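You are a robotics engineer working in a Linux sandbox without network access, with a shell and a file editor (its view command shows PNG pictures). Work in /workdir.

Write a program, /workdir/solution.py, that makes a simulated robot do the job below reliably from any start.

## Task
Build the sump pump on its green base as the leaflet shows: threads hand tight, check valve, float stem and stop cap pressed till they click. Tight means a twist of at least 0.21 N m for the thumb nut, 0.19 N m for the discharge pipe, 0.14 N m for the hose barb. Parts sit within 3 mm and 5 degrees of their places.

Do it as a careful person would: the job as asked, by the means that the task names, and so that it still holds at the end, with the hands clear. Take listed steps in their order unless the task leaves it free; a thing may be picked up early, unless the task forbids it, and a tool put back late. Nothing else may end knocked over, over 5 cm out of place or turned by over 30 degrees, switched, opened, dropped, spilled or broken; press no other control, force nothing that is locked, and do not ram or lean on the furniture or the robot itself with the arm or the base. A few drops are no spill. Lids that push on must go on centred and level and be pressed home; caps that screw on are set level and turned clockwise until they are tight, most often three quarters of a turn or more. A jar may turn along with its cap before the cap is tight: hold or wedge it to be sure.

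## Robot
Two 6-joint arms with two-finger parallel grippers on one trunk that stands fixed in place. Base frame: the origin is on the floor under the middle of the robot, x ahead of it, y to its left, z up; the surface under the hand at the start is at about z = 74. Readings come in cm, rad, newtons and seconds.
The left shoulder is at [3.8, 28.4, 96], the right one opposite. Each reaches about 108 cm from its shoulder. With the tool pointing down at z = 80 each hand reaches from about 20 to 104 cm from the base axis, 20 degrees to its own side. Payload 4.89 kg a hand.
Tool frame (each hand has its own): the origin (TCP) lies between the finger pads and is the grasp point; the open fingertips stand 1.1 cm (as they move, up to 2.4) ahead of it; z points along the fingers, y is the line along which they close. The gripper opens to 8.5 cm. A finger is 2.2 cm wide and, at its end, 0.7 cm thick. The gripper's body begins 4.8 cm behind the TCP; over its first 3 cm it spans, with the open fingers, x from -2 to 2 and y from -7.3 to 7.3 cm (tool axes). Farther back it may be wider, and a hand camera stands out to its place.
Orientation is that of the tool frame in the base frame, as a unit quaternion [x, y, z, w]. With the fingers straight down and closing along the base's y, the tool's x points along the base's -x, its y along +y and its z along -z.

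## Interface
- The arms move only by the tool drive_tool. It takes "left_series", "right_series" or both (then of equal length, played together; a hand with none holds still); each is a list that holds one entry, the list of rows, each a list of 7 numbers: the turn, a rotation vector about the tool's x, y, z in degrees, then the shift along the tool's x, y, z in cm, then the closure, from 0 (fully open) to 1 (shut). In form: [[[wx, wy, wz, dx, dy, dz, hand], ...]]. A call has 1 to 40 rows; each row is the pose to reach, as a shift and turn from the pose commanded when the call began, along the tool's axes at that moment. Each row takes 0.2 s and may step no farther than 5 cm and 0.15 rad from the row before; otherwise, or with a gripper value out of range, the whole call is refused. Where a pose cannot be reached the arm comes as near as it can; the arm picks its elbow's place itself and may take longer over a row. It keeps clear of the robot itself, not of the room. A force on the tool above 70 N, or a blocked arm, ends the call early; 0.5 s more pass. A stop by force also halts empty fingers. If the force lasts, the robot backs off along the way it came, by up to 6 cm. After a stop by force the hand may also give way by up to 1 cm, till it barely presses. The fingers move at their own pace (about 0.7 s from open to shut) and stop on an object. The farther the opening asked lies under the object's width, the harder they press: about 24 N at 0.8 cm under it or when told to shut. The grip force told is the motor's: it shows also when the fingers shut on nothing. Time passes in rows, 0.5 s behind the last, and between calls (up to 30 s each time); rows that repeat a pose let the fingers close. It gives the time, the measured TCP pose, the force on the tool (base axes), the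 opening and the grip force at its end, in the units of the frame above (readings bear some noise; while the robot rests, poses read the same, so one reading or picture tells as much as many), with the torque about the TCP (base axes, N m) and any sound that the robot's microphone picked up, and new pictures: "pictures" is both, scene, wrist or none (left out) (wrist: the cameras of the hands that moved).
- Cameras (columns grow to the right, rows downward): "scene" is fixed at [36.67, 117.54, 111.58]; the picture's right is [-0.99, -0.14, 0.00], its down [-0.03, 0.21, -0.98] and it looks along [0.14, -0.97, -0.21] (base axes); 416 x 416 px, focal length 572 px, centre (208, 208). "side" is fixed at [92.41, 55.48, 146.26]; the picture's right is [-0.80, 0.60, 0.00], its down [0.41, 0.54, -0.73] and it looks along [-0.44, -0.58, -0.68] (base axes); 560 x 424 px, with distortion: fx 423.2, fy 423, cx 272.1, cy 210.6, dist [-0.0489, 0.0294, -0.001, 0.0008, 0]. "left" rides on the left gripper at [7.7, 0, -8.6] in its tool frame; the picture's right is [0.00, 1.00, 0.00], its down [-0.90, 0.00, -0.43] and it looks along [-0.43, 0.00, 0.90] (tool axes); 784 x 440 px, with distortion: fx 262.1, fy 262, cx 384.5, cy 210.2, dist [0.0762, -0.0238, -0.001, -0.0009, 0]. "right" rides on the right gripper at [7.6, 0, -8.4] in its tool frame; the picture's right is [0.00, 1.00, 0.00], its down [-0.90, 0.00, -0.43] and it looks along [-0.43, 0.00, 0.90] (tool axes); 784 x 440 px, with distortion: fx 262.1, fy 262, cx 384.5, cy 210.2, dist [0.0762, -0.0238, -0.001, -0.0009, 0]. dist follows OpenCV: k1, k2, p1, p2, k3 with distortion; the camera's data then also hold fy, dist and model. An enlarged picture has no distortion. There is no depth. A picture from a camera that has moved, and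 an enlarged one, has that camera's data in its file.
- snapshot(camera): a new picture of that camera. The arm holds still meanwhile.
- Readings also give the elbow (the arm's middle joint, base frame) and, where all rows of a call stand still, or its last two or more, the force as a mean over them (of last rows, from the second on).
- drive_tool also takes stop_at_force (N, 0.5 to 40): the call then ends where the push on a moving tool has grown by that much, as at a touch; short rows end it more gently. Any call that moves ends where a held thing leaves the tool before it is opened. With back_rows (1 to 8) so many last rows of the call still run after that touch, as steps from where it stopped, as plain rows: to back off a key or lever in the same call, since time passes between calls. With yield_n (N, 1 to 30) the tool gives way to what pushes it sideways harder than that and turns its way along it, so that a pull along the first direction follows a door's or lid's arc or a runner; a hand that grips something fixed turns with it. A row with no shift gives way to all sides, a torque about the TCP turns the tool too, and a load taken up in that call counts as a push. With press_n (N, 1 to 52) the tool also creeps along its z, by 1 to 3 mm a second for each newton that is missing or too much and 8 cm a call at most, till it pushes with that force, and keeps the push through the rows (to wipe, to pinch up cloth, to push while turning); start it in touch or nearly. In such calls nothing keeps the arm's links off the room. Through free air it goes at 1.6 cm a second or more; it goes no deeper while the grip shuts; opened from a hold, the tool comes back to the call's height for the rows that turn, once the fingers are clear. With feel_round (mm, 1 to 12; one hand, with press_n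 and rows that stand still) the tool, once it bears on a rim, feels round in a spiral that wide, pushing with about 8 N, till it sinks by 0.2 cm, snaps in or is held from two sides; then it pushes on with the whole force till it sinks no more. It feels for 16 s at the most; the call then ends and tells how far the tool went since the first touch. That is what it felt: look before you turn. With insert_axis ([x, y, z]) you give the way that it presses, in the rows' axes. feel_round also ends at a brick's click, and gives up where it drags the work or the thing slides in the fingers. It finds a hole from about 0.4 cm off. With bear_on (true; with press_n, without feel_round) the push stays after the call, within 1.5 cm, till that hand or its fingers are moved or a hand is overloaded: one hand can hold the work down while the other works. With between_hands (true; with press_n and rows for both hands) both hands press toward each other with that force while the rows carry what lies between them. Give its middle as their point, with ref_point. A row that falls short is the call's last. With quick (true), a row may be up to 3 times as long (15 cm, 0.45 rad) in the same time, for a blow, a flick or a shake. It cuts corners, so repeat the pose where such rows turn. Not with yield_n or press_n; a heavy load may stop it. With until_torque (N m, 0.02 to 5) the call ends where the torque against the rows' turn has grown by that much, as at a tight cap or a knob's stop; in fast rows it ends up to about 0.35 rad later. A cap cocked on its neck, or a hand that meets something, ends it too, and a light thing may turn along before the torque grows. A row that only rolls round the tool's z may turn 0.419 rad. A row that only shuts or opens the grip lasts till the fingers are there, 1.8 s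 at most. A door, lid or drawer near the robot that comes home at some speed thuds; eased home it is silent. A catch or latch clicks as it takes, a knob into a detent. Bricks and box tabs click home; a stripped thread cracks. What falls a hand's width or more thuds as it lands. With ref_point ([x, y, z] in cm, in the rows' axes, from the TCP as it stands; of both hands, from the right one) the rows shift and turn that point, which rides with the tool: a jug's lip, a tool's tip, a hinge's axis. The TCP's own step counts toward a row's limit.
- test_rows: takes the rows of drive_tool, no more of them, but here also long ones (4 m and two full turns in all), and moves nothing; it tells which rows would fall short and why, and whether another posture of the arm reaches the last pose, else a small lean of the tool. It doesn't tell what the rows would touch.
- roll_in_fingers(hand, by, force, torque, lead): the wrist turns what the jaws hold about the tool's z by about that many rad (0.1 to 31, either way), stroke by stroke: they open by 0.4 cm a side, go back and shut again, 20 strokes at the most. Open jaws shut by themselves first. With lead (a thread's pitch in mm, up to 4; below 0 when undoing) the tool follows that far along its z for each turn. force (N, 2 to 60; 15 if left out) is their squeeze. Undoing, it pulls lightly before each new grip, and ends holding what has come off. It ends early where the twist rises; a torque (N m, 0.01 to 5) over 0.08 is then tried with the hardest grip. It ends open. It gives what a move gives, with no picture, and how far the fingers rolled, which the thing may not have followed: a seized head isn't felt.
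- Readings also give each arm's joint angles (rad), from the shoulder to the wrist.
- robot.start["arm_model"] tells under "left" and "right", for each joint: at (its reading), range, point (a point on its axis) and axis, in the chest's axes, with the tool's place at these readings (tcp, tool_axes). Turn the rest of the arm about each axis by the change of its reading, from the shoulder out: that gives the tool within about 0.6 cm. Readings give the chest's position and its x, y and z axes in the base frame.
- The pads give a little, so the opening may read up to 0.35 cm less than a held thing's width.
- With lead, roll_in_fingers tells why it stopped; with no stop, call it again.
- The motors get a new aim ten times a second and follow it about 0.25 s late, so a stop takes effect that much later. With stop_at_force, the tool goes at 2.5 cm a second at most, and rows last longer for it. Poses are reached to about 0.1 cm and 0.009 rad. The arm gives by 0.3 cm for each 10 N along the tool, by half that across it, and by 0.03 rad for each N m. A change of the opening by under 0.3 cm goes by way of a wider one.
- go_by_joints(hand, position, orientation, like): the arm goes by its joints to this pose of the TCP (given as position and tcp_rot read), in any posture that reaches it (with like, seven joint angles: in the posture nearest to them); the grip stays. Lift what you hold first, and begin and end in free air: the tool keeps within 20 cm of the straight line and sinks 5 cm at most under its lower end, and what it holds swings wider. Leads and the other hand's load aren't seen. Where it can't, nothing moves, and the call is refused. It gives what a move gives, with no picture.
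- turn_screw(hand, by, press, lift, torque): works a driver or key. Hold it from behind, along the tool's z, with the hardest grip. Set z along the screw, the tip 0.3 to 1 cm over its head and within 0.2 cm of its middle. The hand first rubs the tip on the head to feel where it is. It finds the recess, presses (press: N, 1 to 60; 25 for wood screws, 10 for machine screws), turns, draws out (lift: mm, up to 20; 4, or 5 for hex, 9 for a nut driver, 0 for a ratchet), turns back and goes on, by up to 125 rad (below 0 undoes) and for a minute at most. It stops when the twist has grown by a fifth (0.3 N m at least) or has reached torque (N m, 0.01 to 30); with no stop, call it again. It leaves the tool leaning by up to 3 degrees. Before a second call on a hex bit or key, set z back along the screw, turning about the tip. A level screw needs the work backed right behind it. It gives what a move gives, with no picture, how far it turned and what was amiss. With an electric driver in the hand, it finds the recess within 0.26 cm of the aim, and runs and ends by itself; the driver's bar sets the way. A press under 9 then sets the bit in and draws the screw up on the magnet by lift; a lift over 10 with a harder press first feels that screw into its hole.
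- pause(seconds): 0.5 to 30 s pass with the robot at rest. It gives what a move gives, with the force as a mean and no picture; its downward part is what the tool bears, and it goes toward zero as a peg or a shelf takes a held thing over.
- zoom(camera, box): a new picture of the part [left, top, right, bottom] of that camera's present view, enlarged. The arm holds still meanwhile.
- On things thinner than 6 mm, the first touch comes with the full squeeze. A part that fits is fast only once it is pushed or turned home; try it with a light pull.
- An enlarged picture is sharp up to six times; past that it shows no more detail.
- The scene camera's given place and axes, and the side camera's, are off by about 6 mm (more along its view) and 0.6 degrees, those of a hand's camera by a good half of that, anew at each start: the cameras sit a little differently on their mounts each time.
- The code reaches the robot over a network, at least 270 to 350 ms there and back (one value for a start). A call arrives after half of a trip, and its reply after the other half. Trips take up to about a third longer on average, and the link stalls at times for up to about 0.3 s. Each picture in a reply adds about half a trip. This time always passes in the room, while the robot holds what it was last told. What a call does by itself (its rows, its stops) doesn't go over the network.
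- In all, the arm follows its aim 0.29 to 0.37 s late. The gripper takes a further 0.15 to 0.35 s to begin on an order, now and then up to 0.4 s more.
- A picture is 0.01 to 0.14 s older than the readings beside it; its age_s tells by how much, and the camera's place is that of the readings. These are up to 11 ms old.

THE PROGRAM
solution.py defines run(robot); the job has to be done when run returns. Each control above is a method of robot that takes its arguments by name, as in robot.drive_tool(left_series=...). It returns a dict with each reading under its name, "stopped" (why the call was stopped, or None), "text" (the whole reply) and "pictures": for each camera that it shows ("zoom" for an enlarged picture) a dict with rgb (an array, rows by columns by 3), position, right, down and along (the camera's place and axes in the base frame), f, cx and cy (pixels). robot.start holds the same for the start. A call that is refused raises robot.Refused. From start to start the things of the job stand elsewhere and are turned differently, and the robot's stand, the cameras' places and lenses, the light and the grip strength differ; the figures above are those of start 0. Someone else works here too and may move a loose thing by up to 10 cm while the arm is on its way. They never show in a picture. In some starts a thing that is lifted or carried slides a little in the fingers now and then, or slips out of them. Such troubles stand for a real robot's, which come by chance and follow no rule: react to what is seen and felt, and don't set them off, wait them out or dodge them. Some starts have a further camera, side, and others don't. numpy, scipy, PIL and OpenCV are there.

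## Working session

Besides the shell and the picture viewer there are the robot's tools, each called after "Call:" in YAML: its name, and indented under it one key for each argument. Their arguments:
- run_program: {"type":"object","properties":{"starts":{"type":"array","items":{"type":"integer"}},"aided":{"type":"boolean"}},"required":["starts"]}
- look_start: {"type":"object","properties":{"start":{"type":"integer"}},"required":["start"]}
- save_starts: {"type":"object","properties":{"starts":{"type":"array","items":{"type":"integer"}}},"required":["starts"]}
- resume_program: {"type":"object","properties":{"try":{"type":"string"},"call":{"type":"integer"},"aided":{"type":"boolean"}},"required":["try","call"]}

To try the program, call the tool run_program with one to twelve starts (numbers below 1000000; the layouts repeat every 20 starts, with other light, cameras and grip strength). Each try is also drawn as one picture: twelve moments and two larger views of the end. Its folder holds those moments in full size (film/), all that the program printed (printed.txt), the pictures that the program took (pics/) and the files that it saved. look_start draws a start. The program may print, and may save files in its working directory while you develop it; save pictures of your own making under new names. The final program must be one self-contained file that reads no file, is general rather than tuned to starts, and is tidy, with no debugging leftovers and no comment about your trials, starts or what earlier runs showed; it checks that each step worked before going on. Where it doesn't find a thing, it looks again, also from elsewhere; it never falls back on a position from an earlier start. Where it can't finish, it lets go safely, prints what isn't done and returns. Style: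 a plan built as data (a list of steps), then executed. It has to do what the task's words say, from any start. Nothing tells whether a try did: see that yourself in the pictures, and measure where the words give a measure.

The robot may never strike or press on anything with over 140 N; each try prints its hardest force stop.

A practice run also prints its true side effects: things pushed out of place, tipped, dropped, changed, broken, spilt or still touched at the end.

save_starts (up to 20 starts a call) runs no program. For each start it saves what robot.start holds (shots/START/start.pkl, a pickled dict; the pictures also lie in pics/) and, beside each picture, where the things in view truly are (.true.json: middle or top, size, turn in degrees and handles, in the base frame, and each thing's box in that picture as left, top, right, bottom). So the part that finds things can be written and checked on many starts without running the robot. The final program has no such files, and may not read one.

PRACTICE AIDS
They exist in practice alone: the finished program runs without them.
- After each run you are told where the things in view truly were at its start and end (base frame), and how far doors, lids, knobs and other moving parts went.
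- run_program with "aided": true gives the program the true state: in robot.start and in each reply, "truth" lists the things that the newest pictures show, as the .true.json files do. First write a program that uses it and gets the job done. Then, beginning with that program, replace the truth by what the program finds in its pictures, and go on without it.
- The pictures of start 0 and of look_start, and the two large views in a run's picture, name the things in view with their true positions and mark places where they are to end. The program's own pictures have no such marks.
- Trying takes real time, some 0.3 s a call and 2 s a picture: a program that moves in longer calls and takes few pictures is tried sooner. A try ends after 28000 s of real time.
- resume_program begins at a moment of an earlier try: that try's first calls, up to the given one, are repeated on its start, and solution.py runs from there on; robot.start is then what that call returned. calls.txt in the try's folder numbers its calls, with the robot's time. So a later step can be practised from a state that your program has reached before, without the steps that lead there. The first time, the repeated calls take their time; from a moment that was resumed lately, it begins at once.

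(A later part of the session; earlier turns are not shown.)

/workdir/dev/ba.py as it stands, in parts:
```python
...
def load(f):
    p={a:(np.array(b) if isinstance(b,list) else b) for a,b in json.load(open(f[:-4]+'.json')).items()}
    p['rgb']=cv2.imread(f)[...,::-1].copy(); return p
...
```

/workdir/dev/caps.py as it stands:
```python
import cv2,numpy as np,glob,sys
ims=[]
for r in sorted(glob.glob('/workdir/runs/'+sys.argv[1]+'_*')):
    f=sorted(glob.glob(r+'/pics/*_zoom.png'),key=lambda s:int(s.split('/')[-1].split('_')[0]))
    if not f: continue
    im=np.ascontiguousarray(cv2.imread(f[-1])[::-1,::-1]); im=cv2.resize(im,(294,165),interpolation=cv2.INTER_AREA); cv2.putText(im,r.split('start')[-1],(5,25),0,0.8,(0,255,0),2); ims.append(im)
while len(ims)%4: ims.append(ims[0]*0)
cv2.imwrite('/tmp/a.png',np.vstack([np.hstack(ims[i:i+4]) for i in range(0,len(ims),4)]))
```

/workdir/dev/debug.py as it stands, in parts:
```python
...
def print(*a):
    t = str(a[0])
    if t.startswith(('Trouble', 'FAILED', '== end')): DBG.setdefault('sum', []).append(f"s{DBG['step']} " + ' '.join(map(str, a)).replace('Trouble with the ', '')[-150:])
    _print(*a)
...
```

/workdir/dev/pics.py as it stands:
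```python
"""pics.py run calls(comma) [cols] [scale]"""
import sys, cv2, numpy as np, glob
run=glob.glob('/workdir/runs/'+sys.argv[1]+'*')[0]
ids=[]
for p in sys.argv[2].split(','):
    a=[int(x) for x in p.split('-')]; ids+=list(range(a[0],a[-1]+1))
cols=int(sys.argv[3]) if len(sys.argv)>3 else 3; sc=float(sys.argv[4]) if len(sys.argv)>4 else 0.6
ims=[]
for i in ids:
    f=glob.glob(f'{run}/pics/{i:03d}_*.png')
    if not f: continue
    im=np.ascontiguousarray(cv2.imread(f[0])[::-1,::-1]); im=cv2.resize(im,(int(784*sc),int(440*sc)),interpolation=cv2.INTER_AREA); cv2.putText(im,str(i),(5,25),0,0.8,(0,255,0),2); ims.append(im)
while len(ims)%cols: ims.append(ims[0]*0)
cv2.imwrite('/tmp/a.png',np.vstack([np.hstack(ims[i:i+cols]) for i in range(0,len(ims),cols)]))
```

View /tmp/a.png

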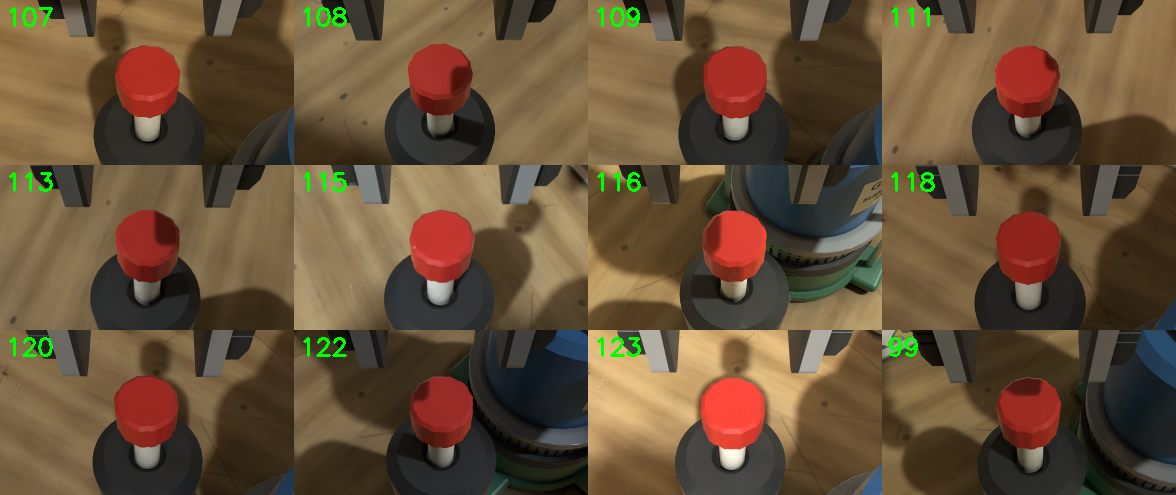

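View /workdir/runs/035_start115/film.png

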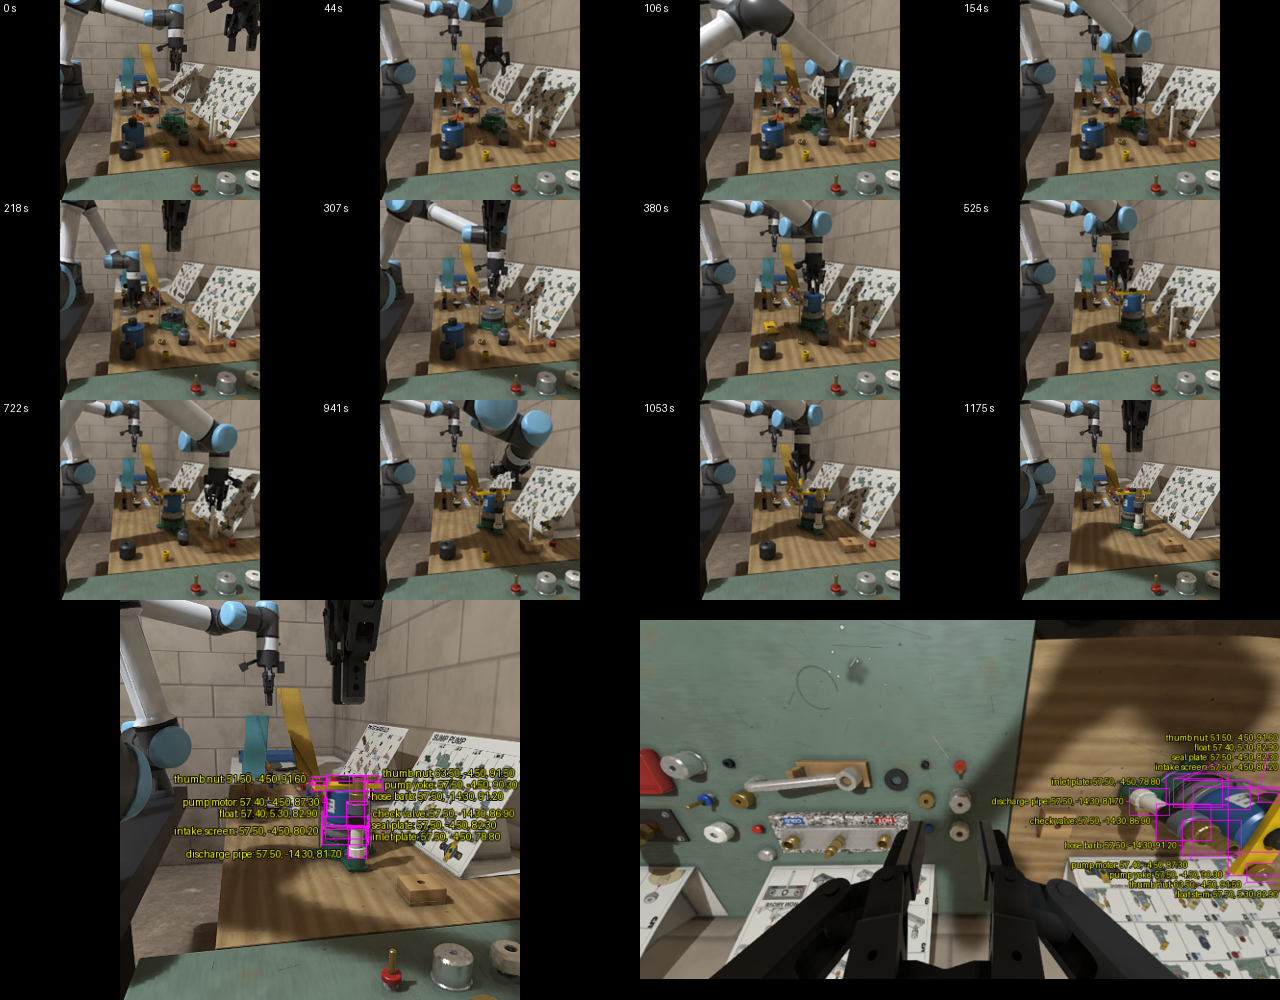

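Call:
run_program:
  starts: [124,125,126,127,128,129,130,131,132,133,134,135]

```text
start 124: the program ran to its end; ended at 1347 s after 557 calls; force stops 0; side effects: none; picture: runs/036_start124/film.png
truly, at the start (base frame, cm): thrust bush middle [49.7, 11.3, 74.4], turned -108.0 degrees; impeller middle [42.1, 19.3, 78.2], turned -97.0 degrees; inlet plate middle [58.7, 31.5, 75.3], turned -89.0 degrees; intake screen middle [45.1, 31.9, 75.4], turned -97.0 degrees; seal plate middle [72.5, 31.5, 75.4], turned 171.0 degrees; shaft seal middle [75.3, -5.3, 74.6], turned 179.0 degrees; pump motor middle [42.4, -8.5, 79.0], turned 88.0 degrees; pump yoke middle [42.0, 5.5, 74.5], turned 0.0 degrees; float spacer middle [63.2, -11.4, 75.5], turned 74.0 degrees; float middle [43.5, -27.1, 76.5], turned 163.0 degrees; thumb nut middle [49.8, 4.4, 74.7], turned -31.0 degrees; thumb nut middle [40.7, -19.1, 74.7], turned 93.0 degrees; discharge pipe middle [75.0, 15.5, 78.2], turned 27.0 degrees; check valve middle [56.1, -16.9, 77.0], turned -139.0 degrees; hose barb middle [68.9, -14.6, 76.5], turned 41.0 degrees; float stem middle [77.8, -22.1, 82.3], turned -101.0 degrees
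truly, at the end (base frame, cm): thrust bush middle [62.5, 5.5, 75.8], turned -109.0 degrees; impeller middle [62.5, 5.5, 80.4], turned -114.0 degrees; inlet plate middle [62.5, 5.5, 78.8], turned -118.0 degrees; intake screen middle [62.5, 5.5, 80.2], turned -110.0 degrees; seal plate middle [62.5, 5.5, 82.3], turned 143.0 degrees; shaft seal middle [62.5, 5.5, 82.9], turned -168.0 degrees; pump motor middle [62.5, 5.5, 87.3], turned -92.0 degrees; pump yoke middle [62.5, 5.5, 90.3], turned 90.0 degrees; float spacer middle [62.5, 15.3, 78.9], turned 60.0 degrees; float middle [62.5, 15.3, 82.9], turned -165.0 degrees; thumb nut middle [56.5, 5.5, 91.5], turned 1.0 degrees; thumb nut middle [68.5, 5.5, 91.5], turned -38.0 degrees; discharge pipe middle [62.5, -4.3, 81.7], turned -3.0 degrees; check valve middle [62.5, -4.3, 86.9], turned -124.0 degrees; hose barb middle [62.5, -4.3, 91.2], turned 55.0 degrees; float stem middle [62.5, 15.3, 82.9], turned -70.0 degrees
Trouble with the intake screen: the intake screen was not where it had been
The pump is built.

start 125: the program ran to its end; ended at 1300 s after 574 calls; force stops 0; side effects: none; picture: runs/036_start125/film.png
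truly, at the start (base frame, cm): thrust bush middle [53.2, 21.0, 74.4], turned -164.0 degrees; impeller middle [37.5, 16.5, 78.2], turned 98.0 degrees; inlet plate middle [56.1, 32.0, 75.3], turned -104.0 degrees; intake screen middle [36.5, 31.9, 75.4], turned -90.0 degrees; seal plate middle [71.2, 27.7, 75.4], turned -90.0 degrees; shaft seal middle [69.4, -0.4, 74.6], turned -126.0 degrees; pump motor middle [37.1, -13.4, 79.0], turned 83.0 degrees; pump yoke middle [38.5, 1.7, 74.5], turned -23.0 degrees; float spacer middle [67.2, -13.0, 75.5], turned 10.0 degrees; float middle [36.1, -27.3, 76.5], turned 149.0 degrees; thumb nut middle [47.2, 6.0, 74.7], turned 102.0 degrees; thumb nut middle [69.0, -7.8, 74.7], turned -21.0 degrees; discharge pipe middle [51.0, -22.2, 78.2], turned -105.0 degrees; check valve middle [55.5, -14.6, 77.0], turned -91.0 degrees; hose barb middle [47.8, -11.1, 76.5], turned -159.0 degrees; float stem middle [63.8, -22.1, 82.3], turned -88.0 degrees
truly, at the end (base frame, cm): thrust bush middle [57.5, 5.5, 75.8], turned -180.0 degrees; impeller middle [57.6, 5.5, 80.4], turned 82.0 degrees; inlet plate middle [57.6, 5.5, 78.8], turned -135.0 degrees; intake screen middle [57.6, 5.5, 80.2], turned -29.0 degrees; seal plate middle [57.5, 5.5, 82.3], turned -125.0 degrees; shaft seal middle [57.5, 5.5, 82.9], turned -134.0 degrees; pump motor middle [57.4, 5.5, 87.3], turned -91.0 degrees; pump yoke middle [57.5, 5.4, 90.3], turned -90.0 degrees; float spacer middle [57.6, 15.2, 78.9], turned 62.0 degrees; float middle [57.6, 15.2, 82.9], turned 179.0 degrees; thumb nut middle [51.5, 5.5, 91.5], turned 170.0 degrees; thumb nut middle [63.5, 5.5, 91.5], turned -120.0 degrees; discharge pipe middle [57.5, -4.3, 81.7], turned -90.0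 degrees; check valve middle [57.5, -4.3, 86.9], turned -47.0 degrees; hose barb middle [57.5, -4.3, 91.2], turned -146.0 degrees; float stem middle [57.5, 15.3, 82.9], turned -58.0 degrees
Trouble with the stop cap: the stop cap slipped out of the fingers
The pump is built.

start 126: the program ran to its end; ended at 1279 s after 556 calls; force stops 0; side effects: none; picture: runs/036_start126/film.png
truly, at the start (base frame, cm): thrust bush middle [69.4, -14.7, 74.4], turned -129.0 degrees; impeller middle [38.0, 8.8, 78.2], turned -172.0 degrees; inlet plate middle [53.1, 22.0, 75.3], turned -107.0 degrees; intake screen middle [39.2, 22.7, 75.4], turned -86.0 degrees; seal plate middle [67.7, 16.4, 75.4], turned -85.0 degrees; shaft seal middle [47.2, 11.1, 74.6], turned 106.0 degrees; pump motor middle [37.4, -18.2, 79.0], turned 90.0 degrees; pump yoke middle [35.1, -4.4, 74.5], turned -1.0 degrees; float spacer middle [63.5, -19.4, 75.5], turned 160.0 degrees; float middle [39.1, -29.0, 76.5], turned -80.0 degrees; thumb nut middle [48.9, -22.7, 74.7], turned -50.0 degrees; thumb nut middle [42.8, -5.1, 74.7], turned 50.0 degrees; discharge pipe middle [85.4, -28.3, 78.2], turned 71.0 degrees; check valve middle [50.6, -31.7, 77.0], turned -58.0 degrees; hose barb middle [56.8, -20.6, 76.5], turned -47.0 degrees; float stem middle [62.7, -32.5, 82.3], turned -88.0 degrees
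truly, at the end (base frame, cm): thrust bush middle [57.5, -4.5, 75.8], turned -114.0 degrees; impeller middle [57.5, -4.5, 80.4], turned 173.0 degrees; inlet plate middle [57.5, -4.4, 78.8], turned -137.0 degrees; intake screen middle [57.5, -4.4, 80.2], turned -146.0 degrees; seal plate middle [57.5, -4.4, 82.3], turned -111.0 degrees; shaft seal middle [57.5, -4.4, 82.9], turned 99.0 degrees; pump motor middle [57.6, -4.4, 87.3], turned -87.0 degrees; pump yoke middle [57.5, -4.4, 90.3], turned -90.0 degrees; float spacer middle [57.5, 5.3, 78.9], turned -131.0 degrees; float middle [57.5, 5.4, 82.9], turned -49.0 degrees; thumb nut middle [63.5, -4.5, 91.5], turned 87.0 degrees; thumb nut middle [51.5, -4.5, 91.5], turned 50.0 degrees; discharge pipe middle [57.5, -14.3, 81.7], turned 87.0 degrees; check valve middle [57.5, -14.3, 86.9], turned -29.0 degrees; hose barb middle [57.4, -14.3, 91.2], turned -33.0 degrees; float stem middle [57.5, 5.3, 82.9], turned -43.0 degrees
The pump is built.

start 127: the program ran to its end; ended at 1112 s after 494 calls; force stops 0; side effects: none; picture: runs/036_start127/film.png
truly, at the start (base frame, cm): thrust bush middle [56.4, 25.7, 74.4], turned -110.0 degrees; impeller middle [46.5, 24.7, 78.2], turned -109.0 degrees; inlet plate middle [56.3, 37.5, 75.3], turned -86.0 degrees; intake screen middle [42.7, 36.9, 75.4], turned -91.0 degrees; seal plate middle [72.2, 39.9, 75.4], turned -156.0 degrees; shaft seal middle [48.6, 6.2, 74.6], turned -49.0 degrees; pump motor middle [37.9, -5.0, 79.0], turned -121.0 degrees; pump yoke middle [42.0, 10.5, 74.5], turned 0.0 degrees; float spacer middle [63.1, -18.2, 75.5], turned -164.0 degrees; float middle [41.9, -16.8, 76.5], turned 26.0 degrees; thumb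 nut middle [76.6, 18.2, 74.7], turned -110.0 degrees; thumb nut middle [47.5, -1.1, 74.7], turned 65.0 degrees; discharge pipe middle [56.8, -11.6, 78.2], turned 83.0 degrees; check valve middle [76.4, -2.5, 77.0], turned 75.0 degrees; hose barb middle [63.3, -8.6, 76.5], turned -32.0 degrees; float stem middle [75.1, -15.6, 82.3], turned -63.0 degrees
truly, at the end (base frame, cm): thrust bush middle [62.5, 10.5, 75.8], turned -124.0 degrees; impeller middle [62.5, 10.4, 80.4], turned -124.0 degrees; inlet plate middle [62.5, 10.5, 78.8], turned -131.0 degrees; intake screen middle [62.4, 10.5, 80.2], turned -151.0 degrees; seal plate middle [62.5, 10.4, 82.3], turned 174.0 degrees; shaft seal middle [62.5, 10.5, 82.9], turned -66.0 degrees; pump motor middle [62.4, 10.5, 87.3], turned -91.0 degrees; pump yoke middle [62.4, 10.5, 90.3], turned 90.0 degrees; float spacer middle [62.5, 20.2, 78.9], turned -137.0 degrees; float middle [62.6, 20.2, 82.9], turned 56.0 degrees; thumb nut middle [68.5, 10.5, 91.5], turned -173.0 degrees; thumb nut middle [56.5, 10.5, 91.6], turned 125.0 degrees; discharge pipe middle [62.5, 0.7, 81.7], turned 83.0 degrees; check valve middle [62.5, 0.7, 86.9], turned 74.0 degrees; hose barb middle [62.5, 0.7, 91.2], turned -19.0 degrees; float stem middle [62.5, 20.3, 82.9], turned -33.0 degrees
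The pump is built.

start 128: the program ran to its end; ended at 1211 s after 522 calls; force stops 0; side effects: none; picture: runs/036_start128/film.png
truly, at the start (base frame, cm): thrust bush middle [49.5, 17.9, 74.4], turned -174.0 degrees; impeller middle [38.1, 16.4, 78.2], turned -89.0 degrees; inlet plate middle [51.9, 26.8, 75.3], turned 93.0 degrees; intake screen middle [39.5, 27.0, 75.4], turned -90.0 degrees; seal plate middle [66.1, 25.6, 75.4], turned 34.0 degrees; shaft seal middle [31.8, 12.0, 74.6], turned 105.0 degrees; pump motor middle [35.0, -17.6, 79.0], turned 139.0 degrees; pump yoke middle [38.0, 3.8, 74.5], turned 3.0 degrees; float spacer middle [68.4, -2.3, 75.5], turned 64.0 degrees; float middle [45.7, -18.2, 76.5], turned 9.0 degrees; thumb nut middle [45.0, -8.6, 74.7], turned -109.0 degrees; thumb nut middle [45.9, -2.3, 74.7], turned -89.0 degrees; discharge pipe middle [55.2, -19.4, 78.2], turned -174.0 degrees; check valve middle [47.9, -28.1, 77.0], turned -1.0 degrees; hose barb middle [69.5, 6.7, 76.5], turned -80.0 degrees; float stem middle [62.7, -18.6, 82.3], turned -84.0 degrees
truly, at the end (base frame, cm): thrust bush middle [57.4, 0.4, 75.8], turned 172.0 degrees; impeller middle [57.5, 0.5, 80.4], turned -104.0 degrees; inlet plate middle [57.5, 0.5, 78.8], turned 63.0 degrees; intake screen middle [57.5, 0.5, 80.2], turned -151.0 degrees; seal plate middle [57.5, 0.4, 82.3], turned 2.0 degrees; shaft seal middle [57.5, 0.4, 82.9], turned 105.0 degrees; pump motor middle [57.5, 0.4, 87.3], turned -91.0 degrees; pump yoke middle [57.5, 0.5, 90.3], turned -90.0 degrees; float spacer middle [57.5, 10.3, 78.9], turned 47.0 degrees; float middle [57.6, 10.2, 82.9], turned 40.0 degrees; thumb nut middle [51.5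, 0.5, 91.5], turned -84.0 degrees; thumb nut middle [63.5, 0.5, 91.5], turned 172.0 degrees; discharge pipe middle [57.5, -9.3, 81.7], turned -174.0 degrees; check valve middle [57.5, -9.3, 86.9], turned 27.0 degrees; hose barb middle [57.5, -9.3, 91.2], turned -97.0 degrees; float stem middle [57.5, 10.3, 82.9], turned -54.0 degrees
The pump is built.

start 129: the program ran to its end; ended at 1453 s after 604 calls; force stops 0; side effects: none; picture: runs/036_start129/film.png
truly, at the start (base frame, cm): thrust bush middle [46.3, 10.4, 74.4], turned -133.0 degrees; impeller middle [38.3, 13.8, 78.2], turned -98.0 degrees; inlet plate middle [53.2, 26.9, 75.3], turned -82.0 degrees; intake screen middle [39.8, 26.7, 75.4], turned -110.0 degrees; seal plate middle [65.9, 21.6, 75.4], turned -90.0 degrees; shaft seal middle [31.4, 4.5, 74.6], turned -66.0 degrees; pump motor middle [40.1, -15.0, 79.0], turned -12.0 degrees; pump yoke middle [38.0, 0.3, 74.5], turned 3.0 degrees; float spacer middle [54.0, -14.6, 75.5], turned 83.0 degrees; float middle [33.1, -33.0, 76.5], turned -71.0 degrees; thumb nut middle [49.2, -26.4, 74.7], turned -57.0 degrees; thumb nut middle [70.7, 7.0, 74.7], turned 87.0 degrees; discharge pipe middle [40.6, -26.5, 78.2], turned 18.0 degrees; check valve middle [71.9, -20.6, 77.0], turned 160.0 degrees; hose barb middle [49.1, -15.9, 76.5], turned 170.0 degrees; float stem middle [58.2, -21.3, 82.3], turned -86.0 degrees
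truly, at the end (base frame, cm): thrust bush middle [57.5, 0.5, 75.8], turned -132.0 degrees; impeller middle [57.5, 0.5, 80.4], turned -117.0 degrees; inlet plate middle [57.5, 0.5, 78.8], turned -112.0 degrees; intake screen middle [57.5, 0.5, 80.2], turned -168.0 degrees; seal plate middle [57.5, 0.5, 82.3], turned -121.0 degrees; shaft seal middle [57.5, 0.5, 82.9], turned -38.0 degrees; pump motor middle [57.5, 0.5, 87.3], turned -90.0 degrees; pump yoke middle [57.5, 0.6, 90.3], turned -90.0 degrees; float spacer middle [57.5, 10.3, 78.9], turned 98.0 degrees; float middle [57.5, 10.2, 82.9], turned -24.0 degrees; thumb nut middle [63.5, 0.5, 91.5], turned -128.0 degrees; thumb nut middle [51.5, 0.5, 91.6], turned -165.0 degrees; discharge pipe middle [57.5, -9.3, 81.7], turned 33.0 degrees; check valve middle [57.5, -9.3, 86.9], turned 174.0 degrees; hose barb middle [57.6, -9.3, 91.2], turned -176.0 degrees; float stem middle [57.5, 10.3, 82.9], turned -57.0 degrees
Trouble with the shaft seal: something else was taken for the shaft seal
Trouble with the pump yoke: the pump yoke slipped out of the fingers
Trouble with the float spacer: the float spacer slipped out of the fingers
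The pump is built.

start 130: the program ran to its end; ended at 1583 s after 662 calls; force stops 0; side effects: none; picture: runs/036_start130/film.png
truly, at the start (base frame, cm): thrust bush middle [58.4, 16.4, 74.4], turned 60.0 degrees; impeller middle [45.7, 14.8, 78.2], turned 176.0 degrees; inlet plate middle [57.1, 26.9, 75.3], turned -96.0 degrees; intake screen middle [44.1, 27.0, 75.4], turned -96.0 degrees; seal plate middle [72.7, 22.3, 75.4], turned -99.0 degrees; shaft seal middle [69.6, -15.9, 74.6], turned 142.0 degrees; pump motor middle [48.9, -12.8, 79.0], turned -91.0 degrees; pump yoke middle [39.9, 0.6, 74.5], turned -4.0 degrees; float spacer middle [60.9, -19.9, 75.5], turned 38.0 degrees; float middle [45.0, -26.1, 76.5], turned 20.0 degrees; thumb nut middle [49.7, 3.7, 74.7], turned -121.0 degrees; thumb nut middle [75.6, -15.5, 74.7], turned 168.0 degrees; discharge pipe middle [58.7, -30.2, 78.2], turned -159.0 degrees; check valve middle [75.1, -5.3, 77.0], turned -161.0 degrees; hose barb middle [49.4, -3.6, 76.5], turned -16.0 degrees; float stem middle [70.8, -26.8, 82.3], turned -90.0 degrees
truly, at the end (base frame, cm): thrust bush middle [62.5, 0.4, 75.8], turned 60.0 degrees; impeller middle [62.5, 0.5, 80.4], turned 162.0 degrees; inlet plate middle [62.5, 0.5, 78.8], turned -126.0 degrees; intake screen middle [62.4, 0.5, 80.2], turned -156.0 degrees; seal plate middle [62.5, 0.4, 82.3], turned -129.0 degrees; shaft seal middle [62.5, 0.4, 82.9], turned 155.0 degrees; pump motor middle [62.4, 0.4, 87.3], turned -91.0 degrees; pump yoke middle [62.4, 0.6, 90.3], turned -90.0 degrees; float spacer middle [62.4, 10.3, 78.9], turned -27.0 degrees; float middle [62.4, 10.2, 82.9], turned 49.0 degrees; thumb nut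 middle [56.5, 0.5, 91.6], turned 52.0 degrees; thumb nut middle [68.5, 0.5, 91.5], turned 42.0 degrees; discharge pipe middle [62.5, -9.3, 81.7], turned -129.0 degrees; check valve middle [62.5, -9.3, 86.9], turned -162.0 degrees; hose barb middle [62.5, -9.3, 91.2], turned -32.0 degrees; float stem middle [62.5, 10.3, 82.9], turned 47.0 degrees
Trouble with the pump yoke: the pump yoke slipped out of the fingers
Trouble with the float stem: the float stem slipped out of the fingers
The pump is built.

start 131: the program ran to its end; ended at 1348 s after 584 calls; force stops 0; side effects: none; picture: runs/036_start131/film.png
truly, at the start (base frame, cm): thrust bush middle [71.8, 1.6, 74.4], turned -67.0 degrees; impeller middle [36.4, 14.5, 78.2], turned -97.0 degrees; inlet plate middle [52.8, 27.1, 75.3], turned -97.0 degrees; intake screen middle [38.1, 27.0, 75.4], turned -74.0 degrees; seal plate middle [66.7, 21.1, 75.4], turned 175.0 degrees; shaft seal middle [46.5, 13.8, 74.6], turned 80.0 degrees; pump motor middle [36.2, -14.4, 79.0], turned -93.0 degrees; pump yoke middle [37.8, 1.0, 74.5], turned 3.0 degrees; float spacer middle [46.1, -27.3, 75.5], turned -165.0 degrees; float middle [34.1, -24.5, 76.5], turned -177.0 degrees; thumb nut middle [44.8, -12.6, 74.7], turned 153.0 degrees; thumb nut middle [50.4, -18.4, 74.7], turned -73.0 degrees; discharge pipe middle [53.2, -32.2, 78.2], turned -67.0 degrees; check valve middle [57.6, -21.2, 77.0], turned 163.0 degrees; hose barb middle [69.8, -6.0, 76.5], turned 82.0 degrees; float stem middle [72.0, -19.8, 82.3], turned -86.0 degrees
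truly, at the end (base frame, cm): thrust bush middle [57.5, 0.5, 75.8], turned -66.0 degrees; impeller middle [57.5, 0.5, 80.4], turned -111.0 degrees; inlet plate middle [57.4, 0.5, 78.8], turned -126.0 degrees; intake screen middle [57.5, 0.5, 80.2], turned -114.0 degrees; seal plate middle [57.4, 0.5, 82.3], turned 150.0 degrees; shaft seal middle [57.5, 0.5, 82.9], turned 61.0 degrees; pump motor middle [57.5, 0.5, 87.3], turned -91.0 degrees; pump yoke middle [57.5, 0.6, 90.3], turned -90.0 degrees; float spacer middle [57.5, 10.3, 78.9], turned -121.0 degrees; float middle [57.6, 10.3, 82.9], turned -141.0 degrees; thumb nut middle [51.5, 0.5, 91.5], turned -166.0 degrees; thumb nut middle [63.5, 0.5, 91.5], turned -143.0 degrees; discharge pipe middle [57.5, -9.3, 81.7], turned -26.0 degrees; check valve middle [57.5, -9.3, 86.9], turned 178.0 degrees; hose barb middle [57.5, -9.3, 91.2], turned 87.0 degrees; float stem middle [57.5, 10.3, 82.9], turned -56.0 degrees
Trouble with the intake screen: the intake screen was not where it had been
The pump is built.

start 132: the program ran to its end; ended at 1145 s after 506 calls; force stops 0; side effects: none; picture: runs/036_start132/film.png
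truly, at the start (base frame, cm): thrust bush middle [60.9, 16.5, 74.4], turned -60.0 degrees; impeller middle [45.4, 16.3, 78.2], turned 86.0 degrees; inlet plate middle [61.4, 26.2, 75.3], turned -98.0 degrees; intake screen middle [48.0, 26.5, 75.4], turned -87.0 degrees; seal plate middle [76.6, 29.9, 75.4], turned 60.0 degrees; shaft seal middle [52.2, 13.8, 74.6], turned 167.0 degrees; pump motor middle [52.1, -17.4, 79.0], turned -29.0 degrees; pump yoke middle [45.8, 1.2, 74.5], turned 8.0 degrees; float spacer middle [80.0, -8.5, 75.5], turned -147.0 degrees; float middle [53.0, -28.0, 76.5], turned 3.0 degrees; thumb nut middle [53.5, 6.7, 74.7], turned 135.0 degrees; thumb nut middle [54.0, -3.0, 74.7], turned -81.0 degrees; discharge pipe middle [70.0, -23.2, 78.2], turned -117.0 degrees; check valve middle [63.0, -22.5, 77.0], turned -173.0 degrees; hose barb middle [43.1, -30.8, 76.5], turned 14.0 degrees; float stem middle [78.6, -23.2, 82.3], turned -67.0 degrees
truly, at the end (base frame, cm): thrust bush middle [67.4, 0.5, 75.8], turned -29.0 degrees; impeller middle [67.5, 0.5, 80.4], turned 72.0 degrees; inlet plate middle [67.5, 0.6, 78.8], turned -128.0 degrees; intake screen middle [67.5, 0.5, 80.2], turned -132.0 degrees; seal plate middle [67.4, 0.5, 82.3], turned 43.0 degrees; shaft seal middle [67.4, 0.5, 82.9], turned 161.0 degrees; pump motor middle [67.4, 0.5, 87.3], turned -88.0 degrees; pump yoke middle [67.5, 0.5, 90.3], turned -90.0 degrees; float spacer middle [67.5, 10.3, 78.9], turned -171.0 degrees; float middle [67.5, 10.3, 82.9], turned 34.0 degrees; thumb nut middle [73.5, 0.5, 91.5], turned 65.0 degrees; thumb nut middle [61.5, 0.5, 91.5], turned -67.0 degrees; discharge pipe middle [67.5, -9.3, 81.7], turned -117.0 degrees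; check valve middle [67.5, -9.3, 86.9], turned -160.0 degrees; hose barb middle [67.5, -9.3, 91.2], turned 43.0 degrees; float stem middle [67.5, 10.3, 82.9], turned -37.0 degrees
The pump is built.

start 133: the program ran to its end; ended at 1403 s after 591 calls; force stops 0; side effects: none; picture: runs/036_start133/film.png
truly, at the start (base frame, cm): thrust bush middle [49.6, 5.6, 74.4], turned 27.0 degrees; impeller middle [41.2, 10.6, 78.2], turned -81.0 degrees; inlet plate middle [57.5, 21.0, 75.3], turned -90.0 degrees; intake screen middle [42.8, 21.2, 75.4], turned 8.0 degrees; seal plate middle [71.0, 19.6, 75.4], turned -94.0 degrees; shaft seal middle [77.1, -16.7, 74.6], turned 73.0 degrees; pump motor middle [42.9, -19.7, 79.0], turned 7.0 degrees; pump yoke middle [40.7, -5.7, 74.5], turned 0.0 degrees; float spacer middle [71.2, -24.5, 75.5], turned 161.0 degrees; float middle [39.0, -30.4, 76.5], turned -35.0 degrees; thumb nut middle [51.1, -15.6, 74.7], turned 89.0 degrees; thumb nut middle [47.4, -3.7, 74.7], turned -62.0 degrees; discharge pipe middle [56.8, -24.9, 78.2], turned -175.0 degrees; check valve middle [51.4, -33.6, 77.0], turned -68.0 degrees; hose barb middle [64.9, -24.2, 76.5], turned 63.0 degrees; float stem middle [69.6, -32.6, 82.3], turned -86.0 degrees
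truly, at the end (base frame, cm): thrust bush middle [62.5, -4.5, 75.8], turned 12.0 degrees; impeller middle [62.4, -4.6, 80.4], turned -96.0 degrees; inlet plate middle [62.5, -4.6, 78.8], turned -112.0 degrees; intake screen middle [62.5, -4.6, 80.2], turned -38.0 degrees; seal plate middle [62.4, -4.5, 82.3], turned -127.0 degrees; shaft seal middle [62.4, -4.5, 82.9], turned 84.0 degrees; pump motor middle [62.5, -4.5, 87.3], turned -89.0 degrees; pump yoke middle [62.4, -4.6, 90.3], turned -91.0 degrees; float spacer middle [62.5, 5.2, 78.9], turned 179.0 degrees; float middle [62.6, 5.2, 82.9], turned 14.0 degrees; thumb nut middle [68.5, -4.6, 91.5], turned 4.0 degrees; thumb nut middle [56.5, -4.5, 91.5], turned -20.0 degrees; discharge pipe middle [62.4, -14.3, 81.7], turned -170.0 degrees; check valve middle [62.4, -14.3, 86.9], turned -39.0 degrees; hose barb middle [62.5, -14.3, 91.2], turned 77.0 degrees; float stem middle [62.5, 5.3, 82.9], turned 172.0 degrees
Trouble with the inlet plate: the inlet plate slipped out of the fingers
Trouble with the float stem: the float stem slipped out of the fingers
The pump is built.

start 134: the program ran to its end; ended at 1169 s after 508 calls; force stops 0; side effects: none; picture: runs/036_start134/film.png
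truly, at the start (base frame, cm): thrust bush middle [49.6, 2.1, 74.4], turned -45.0 degrees; impeller middle [43.7, 13.7, 78.2], turned -81.0 degrees; inlet plate middle [56.1, 27.9, 75.3], turned -89.0 degrees; intake screen middle [42.1, 25.7, 75.4], turned -95.0 degrees; seal plate middle [71.1, 26.2, 75.4], turned -71.0 degrees; shaft seal middle [56.8, 19.4, 74.6], turned 137.0 degrees; pump motor middle [46.8, -19.0, 79.0], turned -70.0 degrees; pump yoke middle [41.6, -1.3, 74.5], turned -1.0 degrees; float spacer middle [83.2, -17.7, 75.5], turned 50.0 degrees; float middle [35.8, -27.0, 76.5], turned 20.0 degrees; thumb nut middle [66.9, -16.2, 74.7], turned -162.0 degrees; thumb nut middle [74.3, 6.0, 74.7], turned 171.0 degrees; discharge pipe middle [56.7, -16.8, 78.2], turned 79.0 degrees; check valve middle [53.9, -29.2, 77.0], turned -125.0 degrees; hose barb middle [75.1, -10.3, 76.5], turned -11.0 degrees; float stem middle [64.1, -28.3, 82.3], turned -93.0 degrees
truly, at the end (base frame, cm): thrust bush middle [62.5, 0.5, 75.8], turned -30.0 degrees; impeller middle [62.5, 0.5, 80.4], turned -96.0 degrees; inlet plate middle [62.5, 0.5, 78.8], turned -104.0 degrees; intake screen middle [62.5, 0.5, 80.2], turned -139.0 degrees; seal plate middle [62.5, 0.5, 82.3], turned -102.0 degrees; shaft seal middle [62.5, 0.5, 82.9], turned 115.0 degrees; pump motor middle [62.5, 0.5, 87.3], turned -88.0 degrees; pump yoke middle [62.5, 0.6, 90.3], turned -90.0 degrees; float spacer middle [62.5, 10.3, 78.9], turned 68.0 degrees; float middle [62.6, 10.2, 82.9], turned 49.0 degrees; thumb nut middle [68.5, 0.5, 91.5], turned 167.0 degrees; thumb nut middle [56.5, 0.5, 91.5], turned 2.0 degrees; discharge pipe middle [62.5, -9.3, 81.7], turned 94.0 degrees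; check valve middle [62.5, -9.3, 86.9], turned -96.0 degrees; hose barb middle [62.5, -9.3, 91.2], turned 3.0 degrees; float stem middle [62.5, 10.3, 82.9], turned -48.0 degrees
The pump is built.

start 135: the program ran to its end; ended at 1312 s after 581 calls; force stops 0; side effects: none; picture: runs/036_start135/film.png
truly, at the start (base frame, cm): thrust bush middle [70.0, 6.3, 74.4], turned 170.0 degrees; impeller middle [42.6, 10.1, 78.2], turned -73.0 degrees; inlet plate middle [51.3, 22.1, 75.3], turned -84.0 degrees; intake screen middle [38.3, 21.8, 75.4], turned 163.0 degrees; seal plate middle [65.2, 18.8, 75.4], turned -92.0 degrees; shaft seal middle [50.3, 12.5, 74.6], turned -48.0 degrees; pump motor middle [38.5, -19.9, 79.0], turned -87.0 degrees; pump yoke middle [38.5, -3.6, 74.5], turned 6.0 degrees; float spacer middle [47.8, -34.0, 75.5], turned -69.0 degrees; float middle [36.0, -29.9, 76.5], turned -77.0 degrees; thumb nut middle [46.2, -1.2, 74.7], turned 138.0 degrees; thumb nut middle [49.0, -21.9, 74.7], turned -11.0 degrees; discharge pipe middle [70.8, -20.0, 78.2], turned 16.0 degrees; check valve middle [57.2, -23.2, 77.0], turned 149.0 degrees; hose barb middle [70.0, -8.8, 76.5], turned 27.0 degrees; float stem middle [65.4, -28.6, 82.3], turned -92.0 degrees
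truly, at the end (base frame, cm): thrust bush middle [57.5, -4.5, 75.8], turned 169.0 degrees; impeller middle [57.5, -4.5, 80.4], turned -99.0 degrees; inlet plate middle [57.4, -4.5, 78.8], turned -113.0 degrees; intake screen middle [57.4, -4.4, 80.2], turned -137.0 degrees; seal plate middle [57.4, -4.4, 82.3], turned -121.0 degrees; shaft seal middle [57.5, -4.4, 82.9], turned -60.0 degrees; pump motor middle [57.5, -4.5, 87.3], turned -90.0 degrees; pump yoke middle [57.6, -4.4, 90.3], turned -90.0 degrees; float spacer middle [57.5, 5.2, 78.9], turned -17.0 degrees; float middle [57.4, 5.3, 82.9], turned -33.0 degrees; thumb nut middle [51.5, -4.5, 91.5], turned 152.0 degrees; thumb nut middle [63.5, -4.5, 91.5], turned 151.0 degrees; discharge pipe middle [57.5, -14.3, 81.7], turned 31.0 degrees; check valve middle [57.5, -14.3, 86.9], turned 133.0 degrees; hose barb middle [57.5, -14.3, 91.2], turned 26.0 degrees; float stem middle [57.5, 5.3, 82.9], turned -61.0 degrees
Trouble with the impeller: the impeller was not where it had been
The pump is built.
```

```bash
cd /workdir; python3 dev/caps.py 036; cp /tmp/a.png /tmp/caps.png; python3 - <<'E'
import glob,json,numpy as np
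for f in sorted(glob.glob('/workdir/runs/036_start129/pics/*_zoom.json'),key=lambda s:int(s.split('/')[-1].split('_')[0]))[36:72]:
    j=json.load(open(f)); print(f.split('/')[-1][:3], np.round(j['position']).astype(int).tolist(), end='; ')
E
```

```text
124 [50, 5, 94]; 132 [50, 5, 96]; 134 [59, 24, 106]; 136 [59, 23, 90]; 141 [58, 23, 86]; 143 [52, 6, 107]; 145 [52, 6, 98]; 153 [52, 6, 98]; 157 [38, -10, 105]; 159 [38, -10, 89]; 163 [44, -14, 119]; 166 [56, -13, 103]; 168 [33, -12, 103]; 170 [45, 7, 103]; 174 [44, -11, 119]; 176 [44, 1, 103]; 178 [22, -5, 103]; 180 [28, 17, 103]; 183 [58, 16, 107]; 185 [44, -7, 107]; 187 [70, -8, 107]; 189 [24, 2, 105]; 192 [24, 2, 89]; 196 [24, 2, 85]; 198 [51, -3, 102]; 200 [51, -3, 98]; 209 [51, -4, 99]; 211 [33, -17, 106]; 213 [33, -17, 97]; 218 [33, -17, 93]; 220 [51, -3, 113]; 222 [51, -3, 105]; 228 [51, -3, 107]; 231 [42, 1, 105]; 242 [43, 1, 105]; 254 [43, 1, 105]; 
```

View /tmp/caps.png

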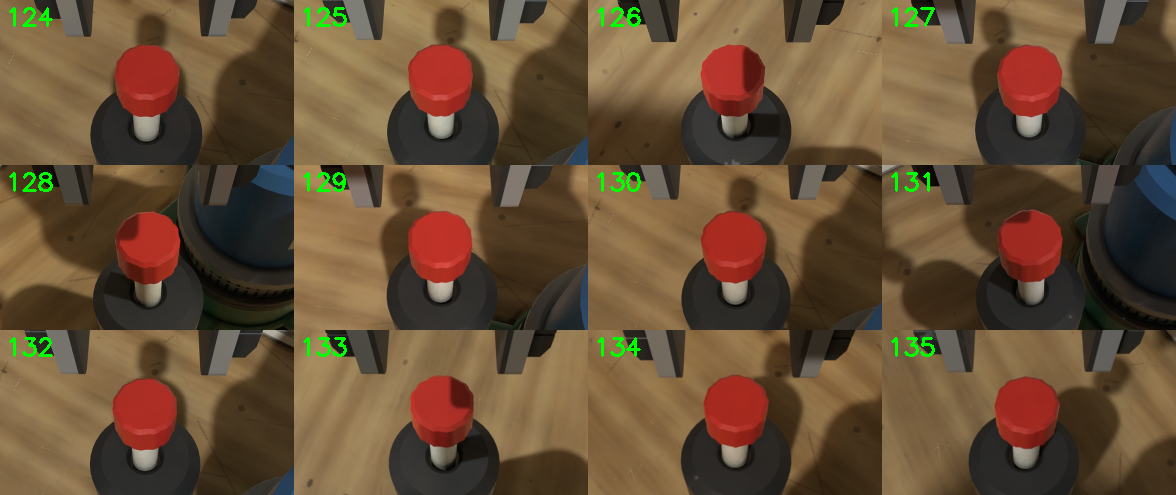

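```bash
cd /workdir; ls runs/036_start129/pics | grep png | head -20 | tr '\n' ' '; python3 dev/pics.py 036_start129 157,159,189,192 2 0.55
```

```text
000_left.png 000_right.png 000_scene.png 000_side.png 004_zoom.png 006_zoom.png 009_zoom.png 011_zoom.png 014_zoom.png 018_zoom.png 020_zoom.png 025_zoom.png 027_zoom.png 030_zoom.png 032_zoom.png 035_zoom.png 039_zoom.png 041_zoom.png 046_zoom.png 049_zoom.png 
```

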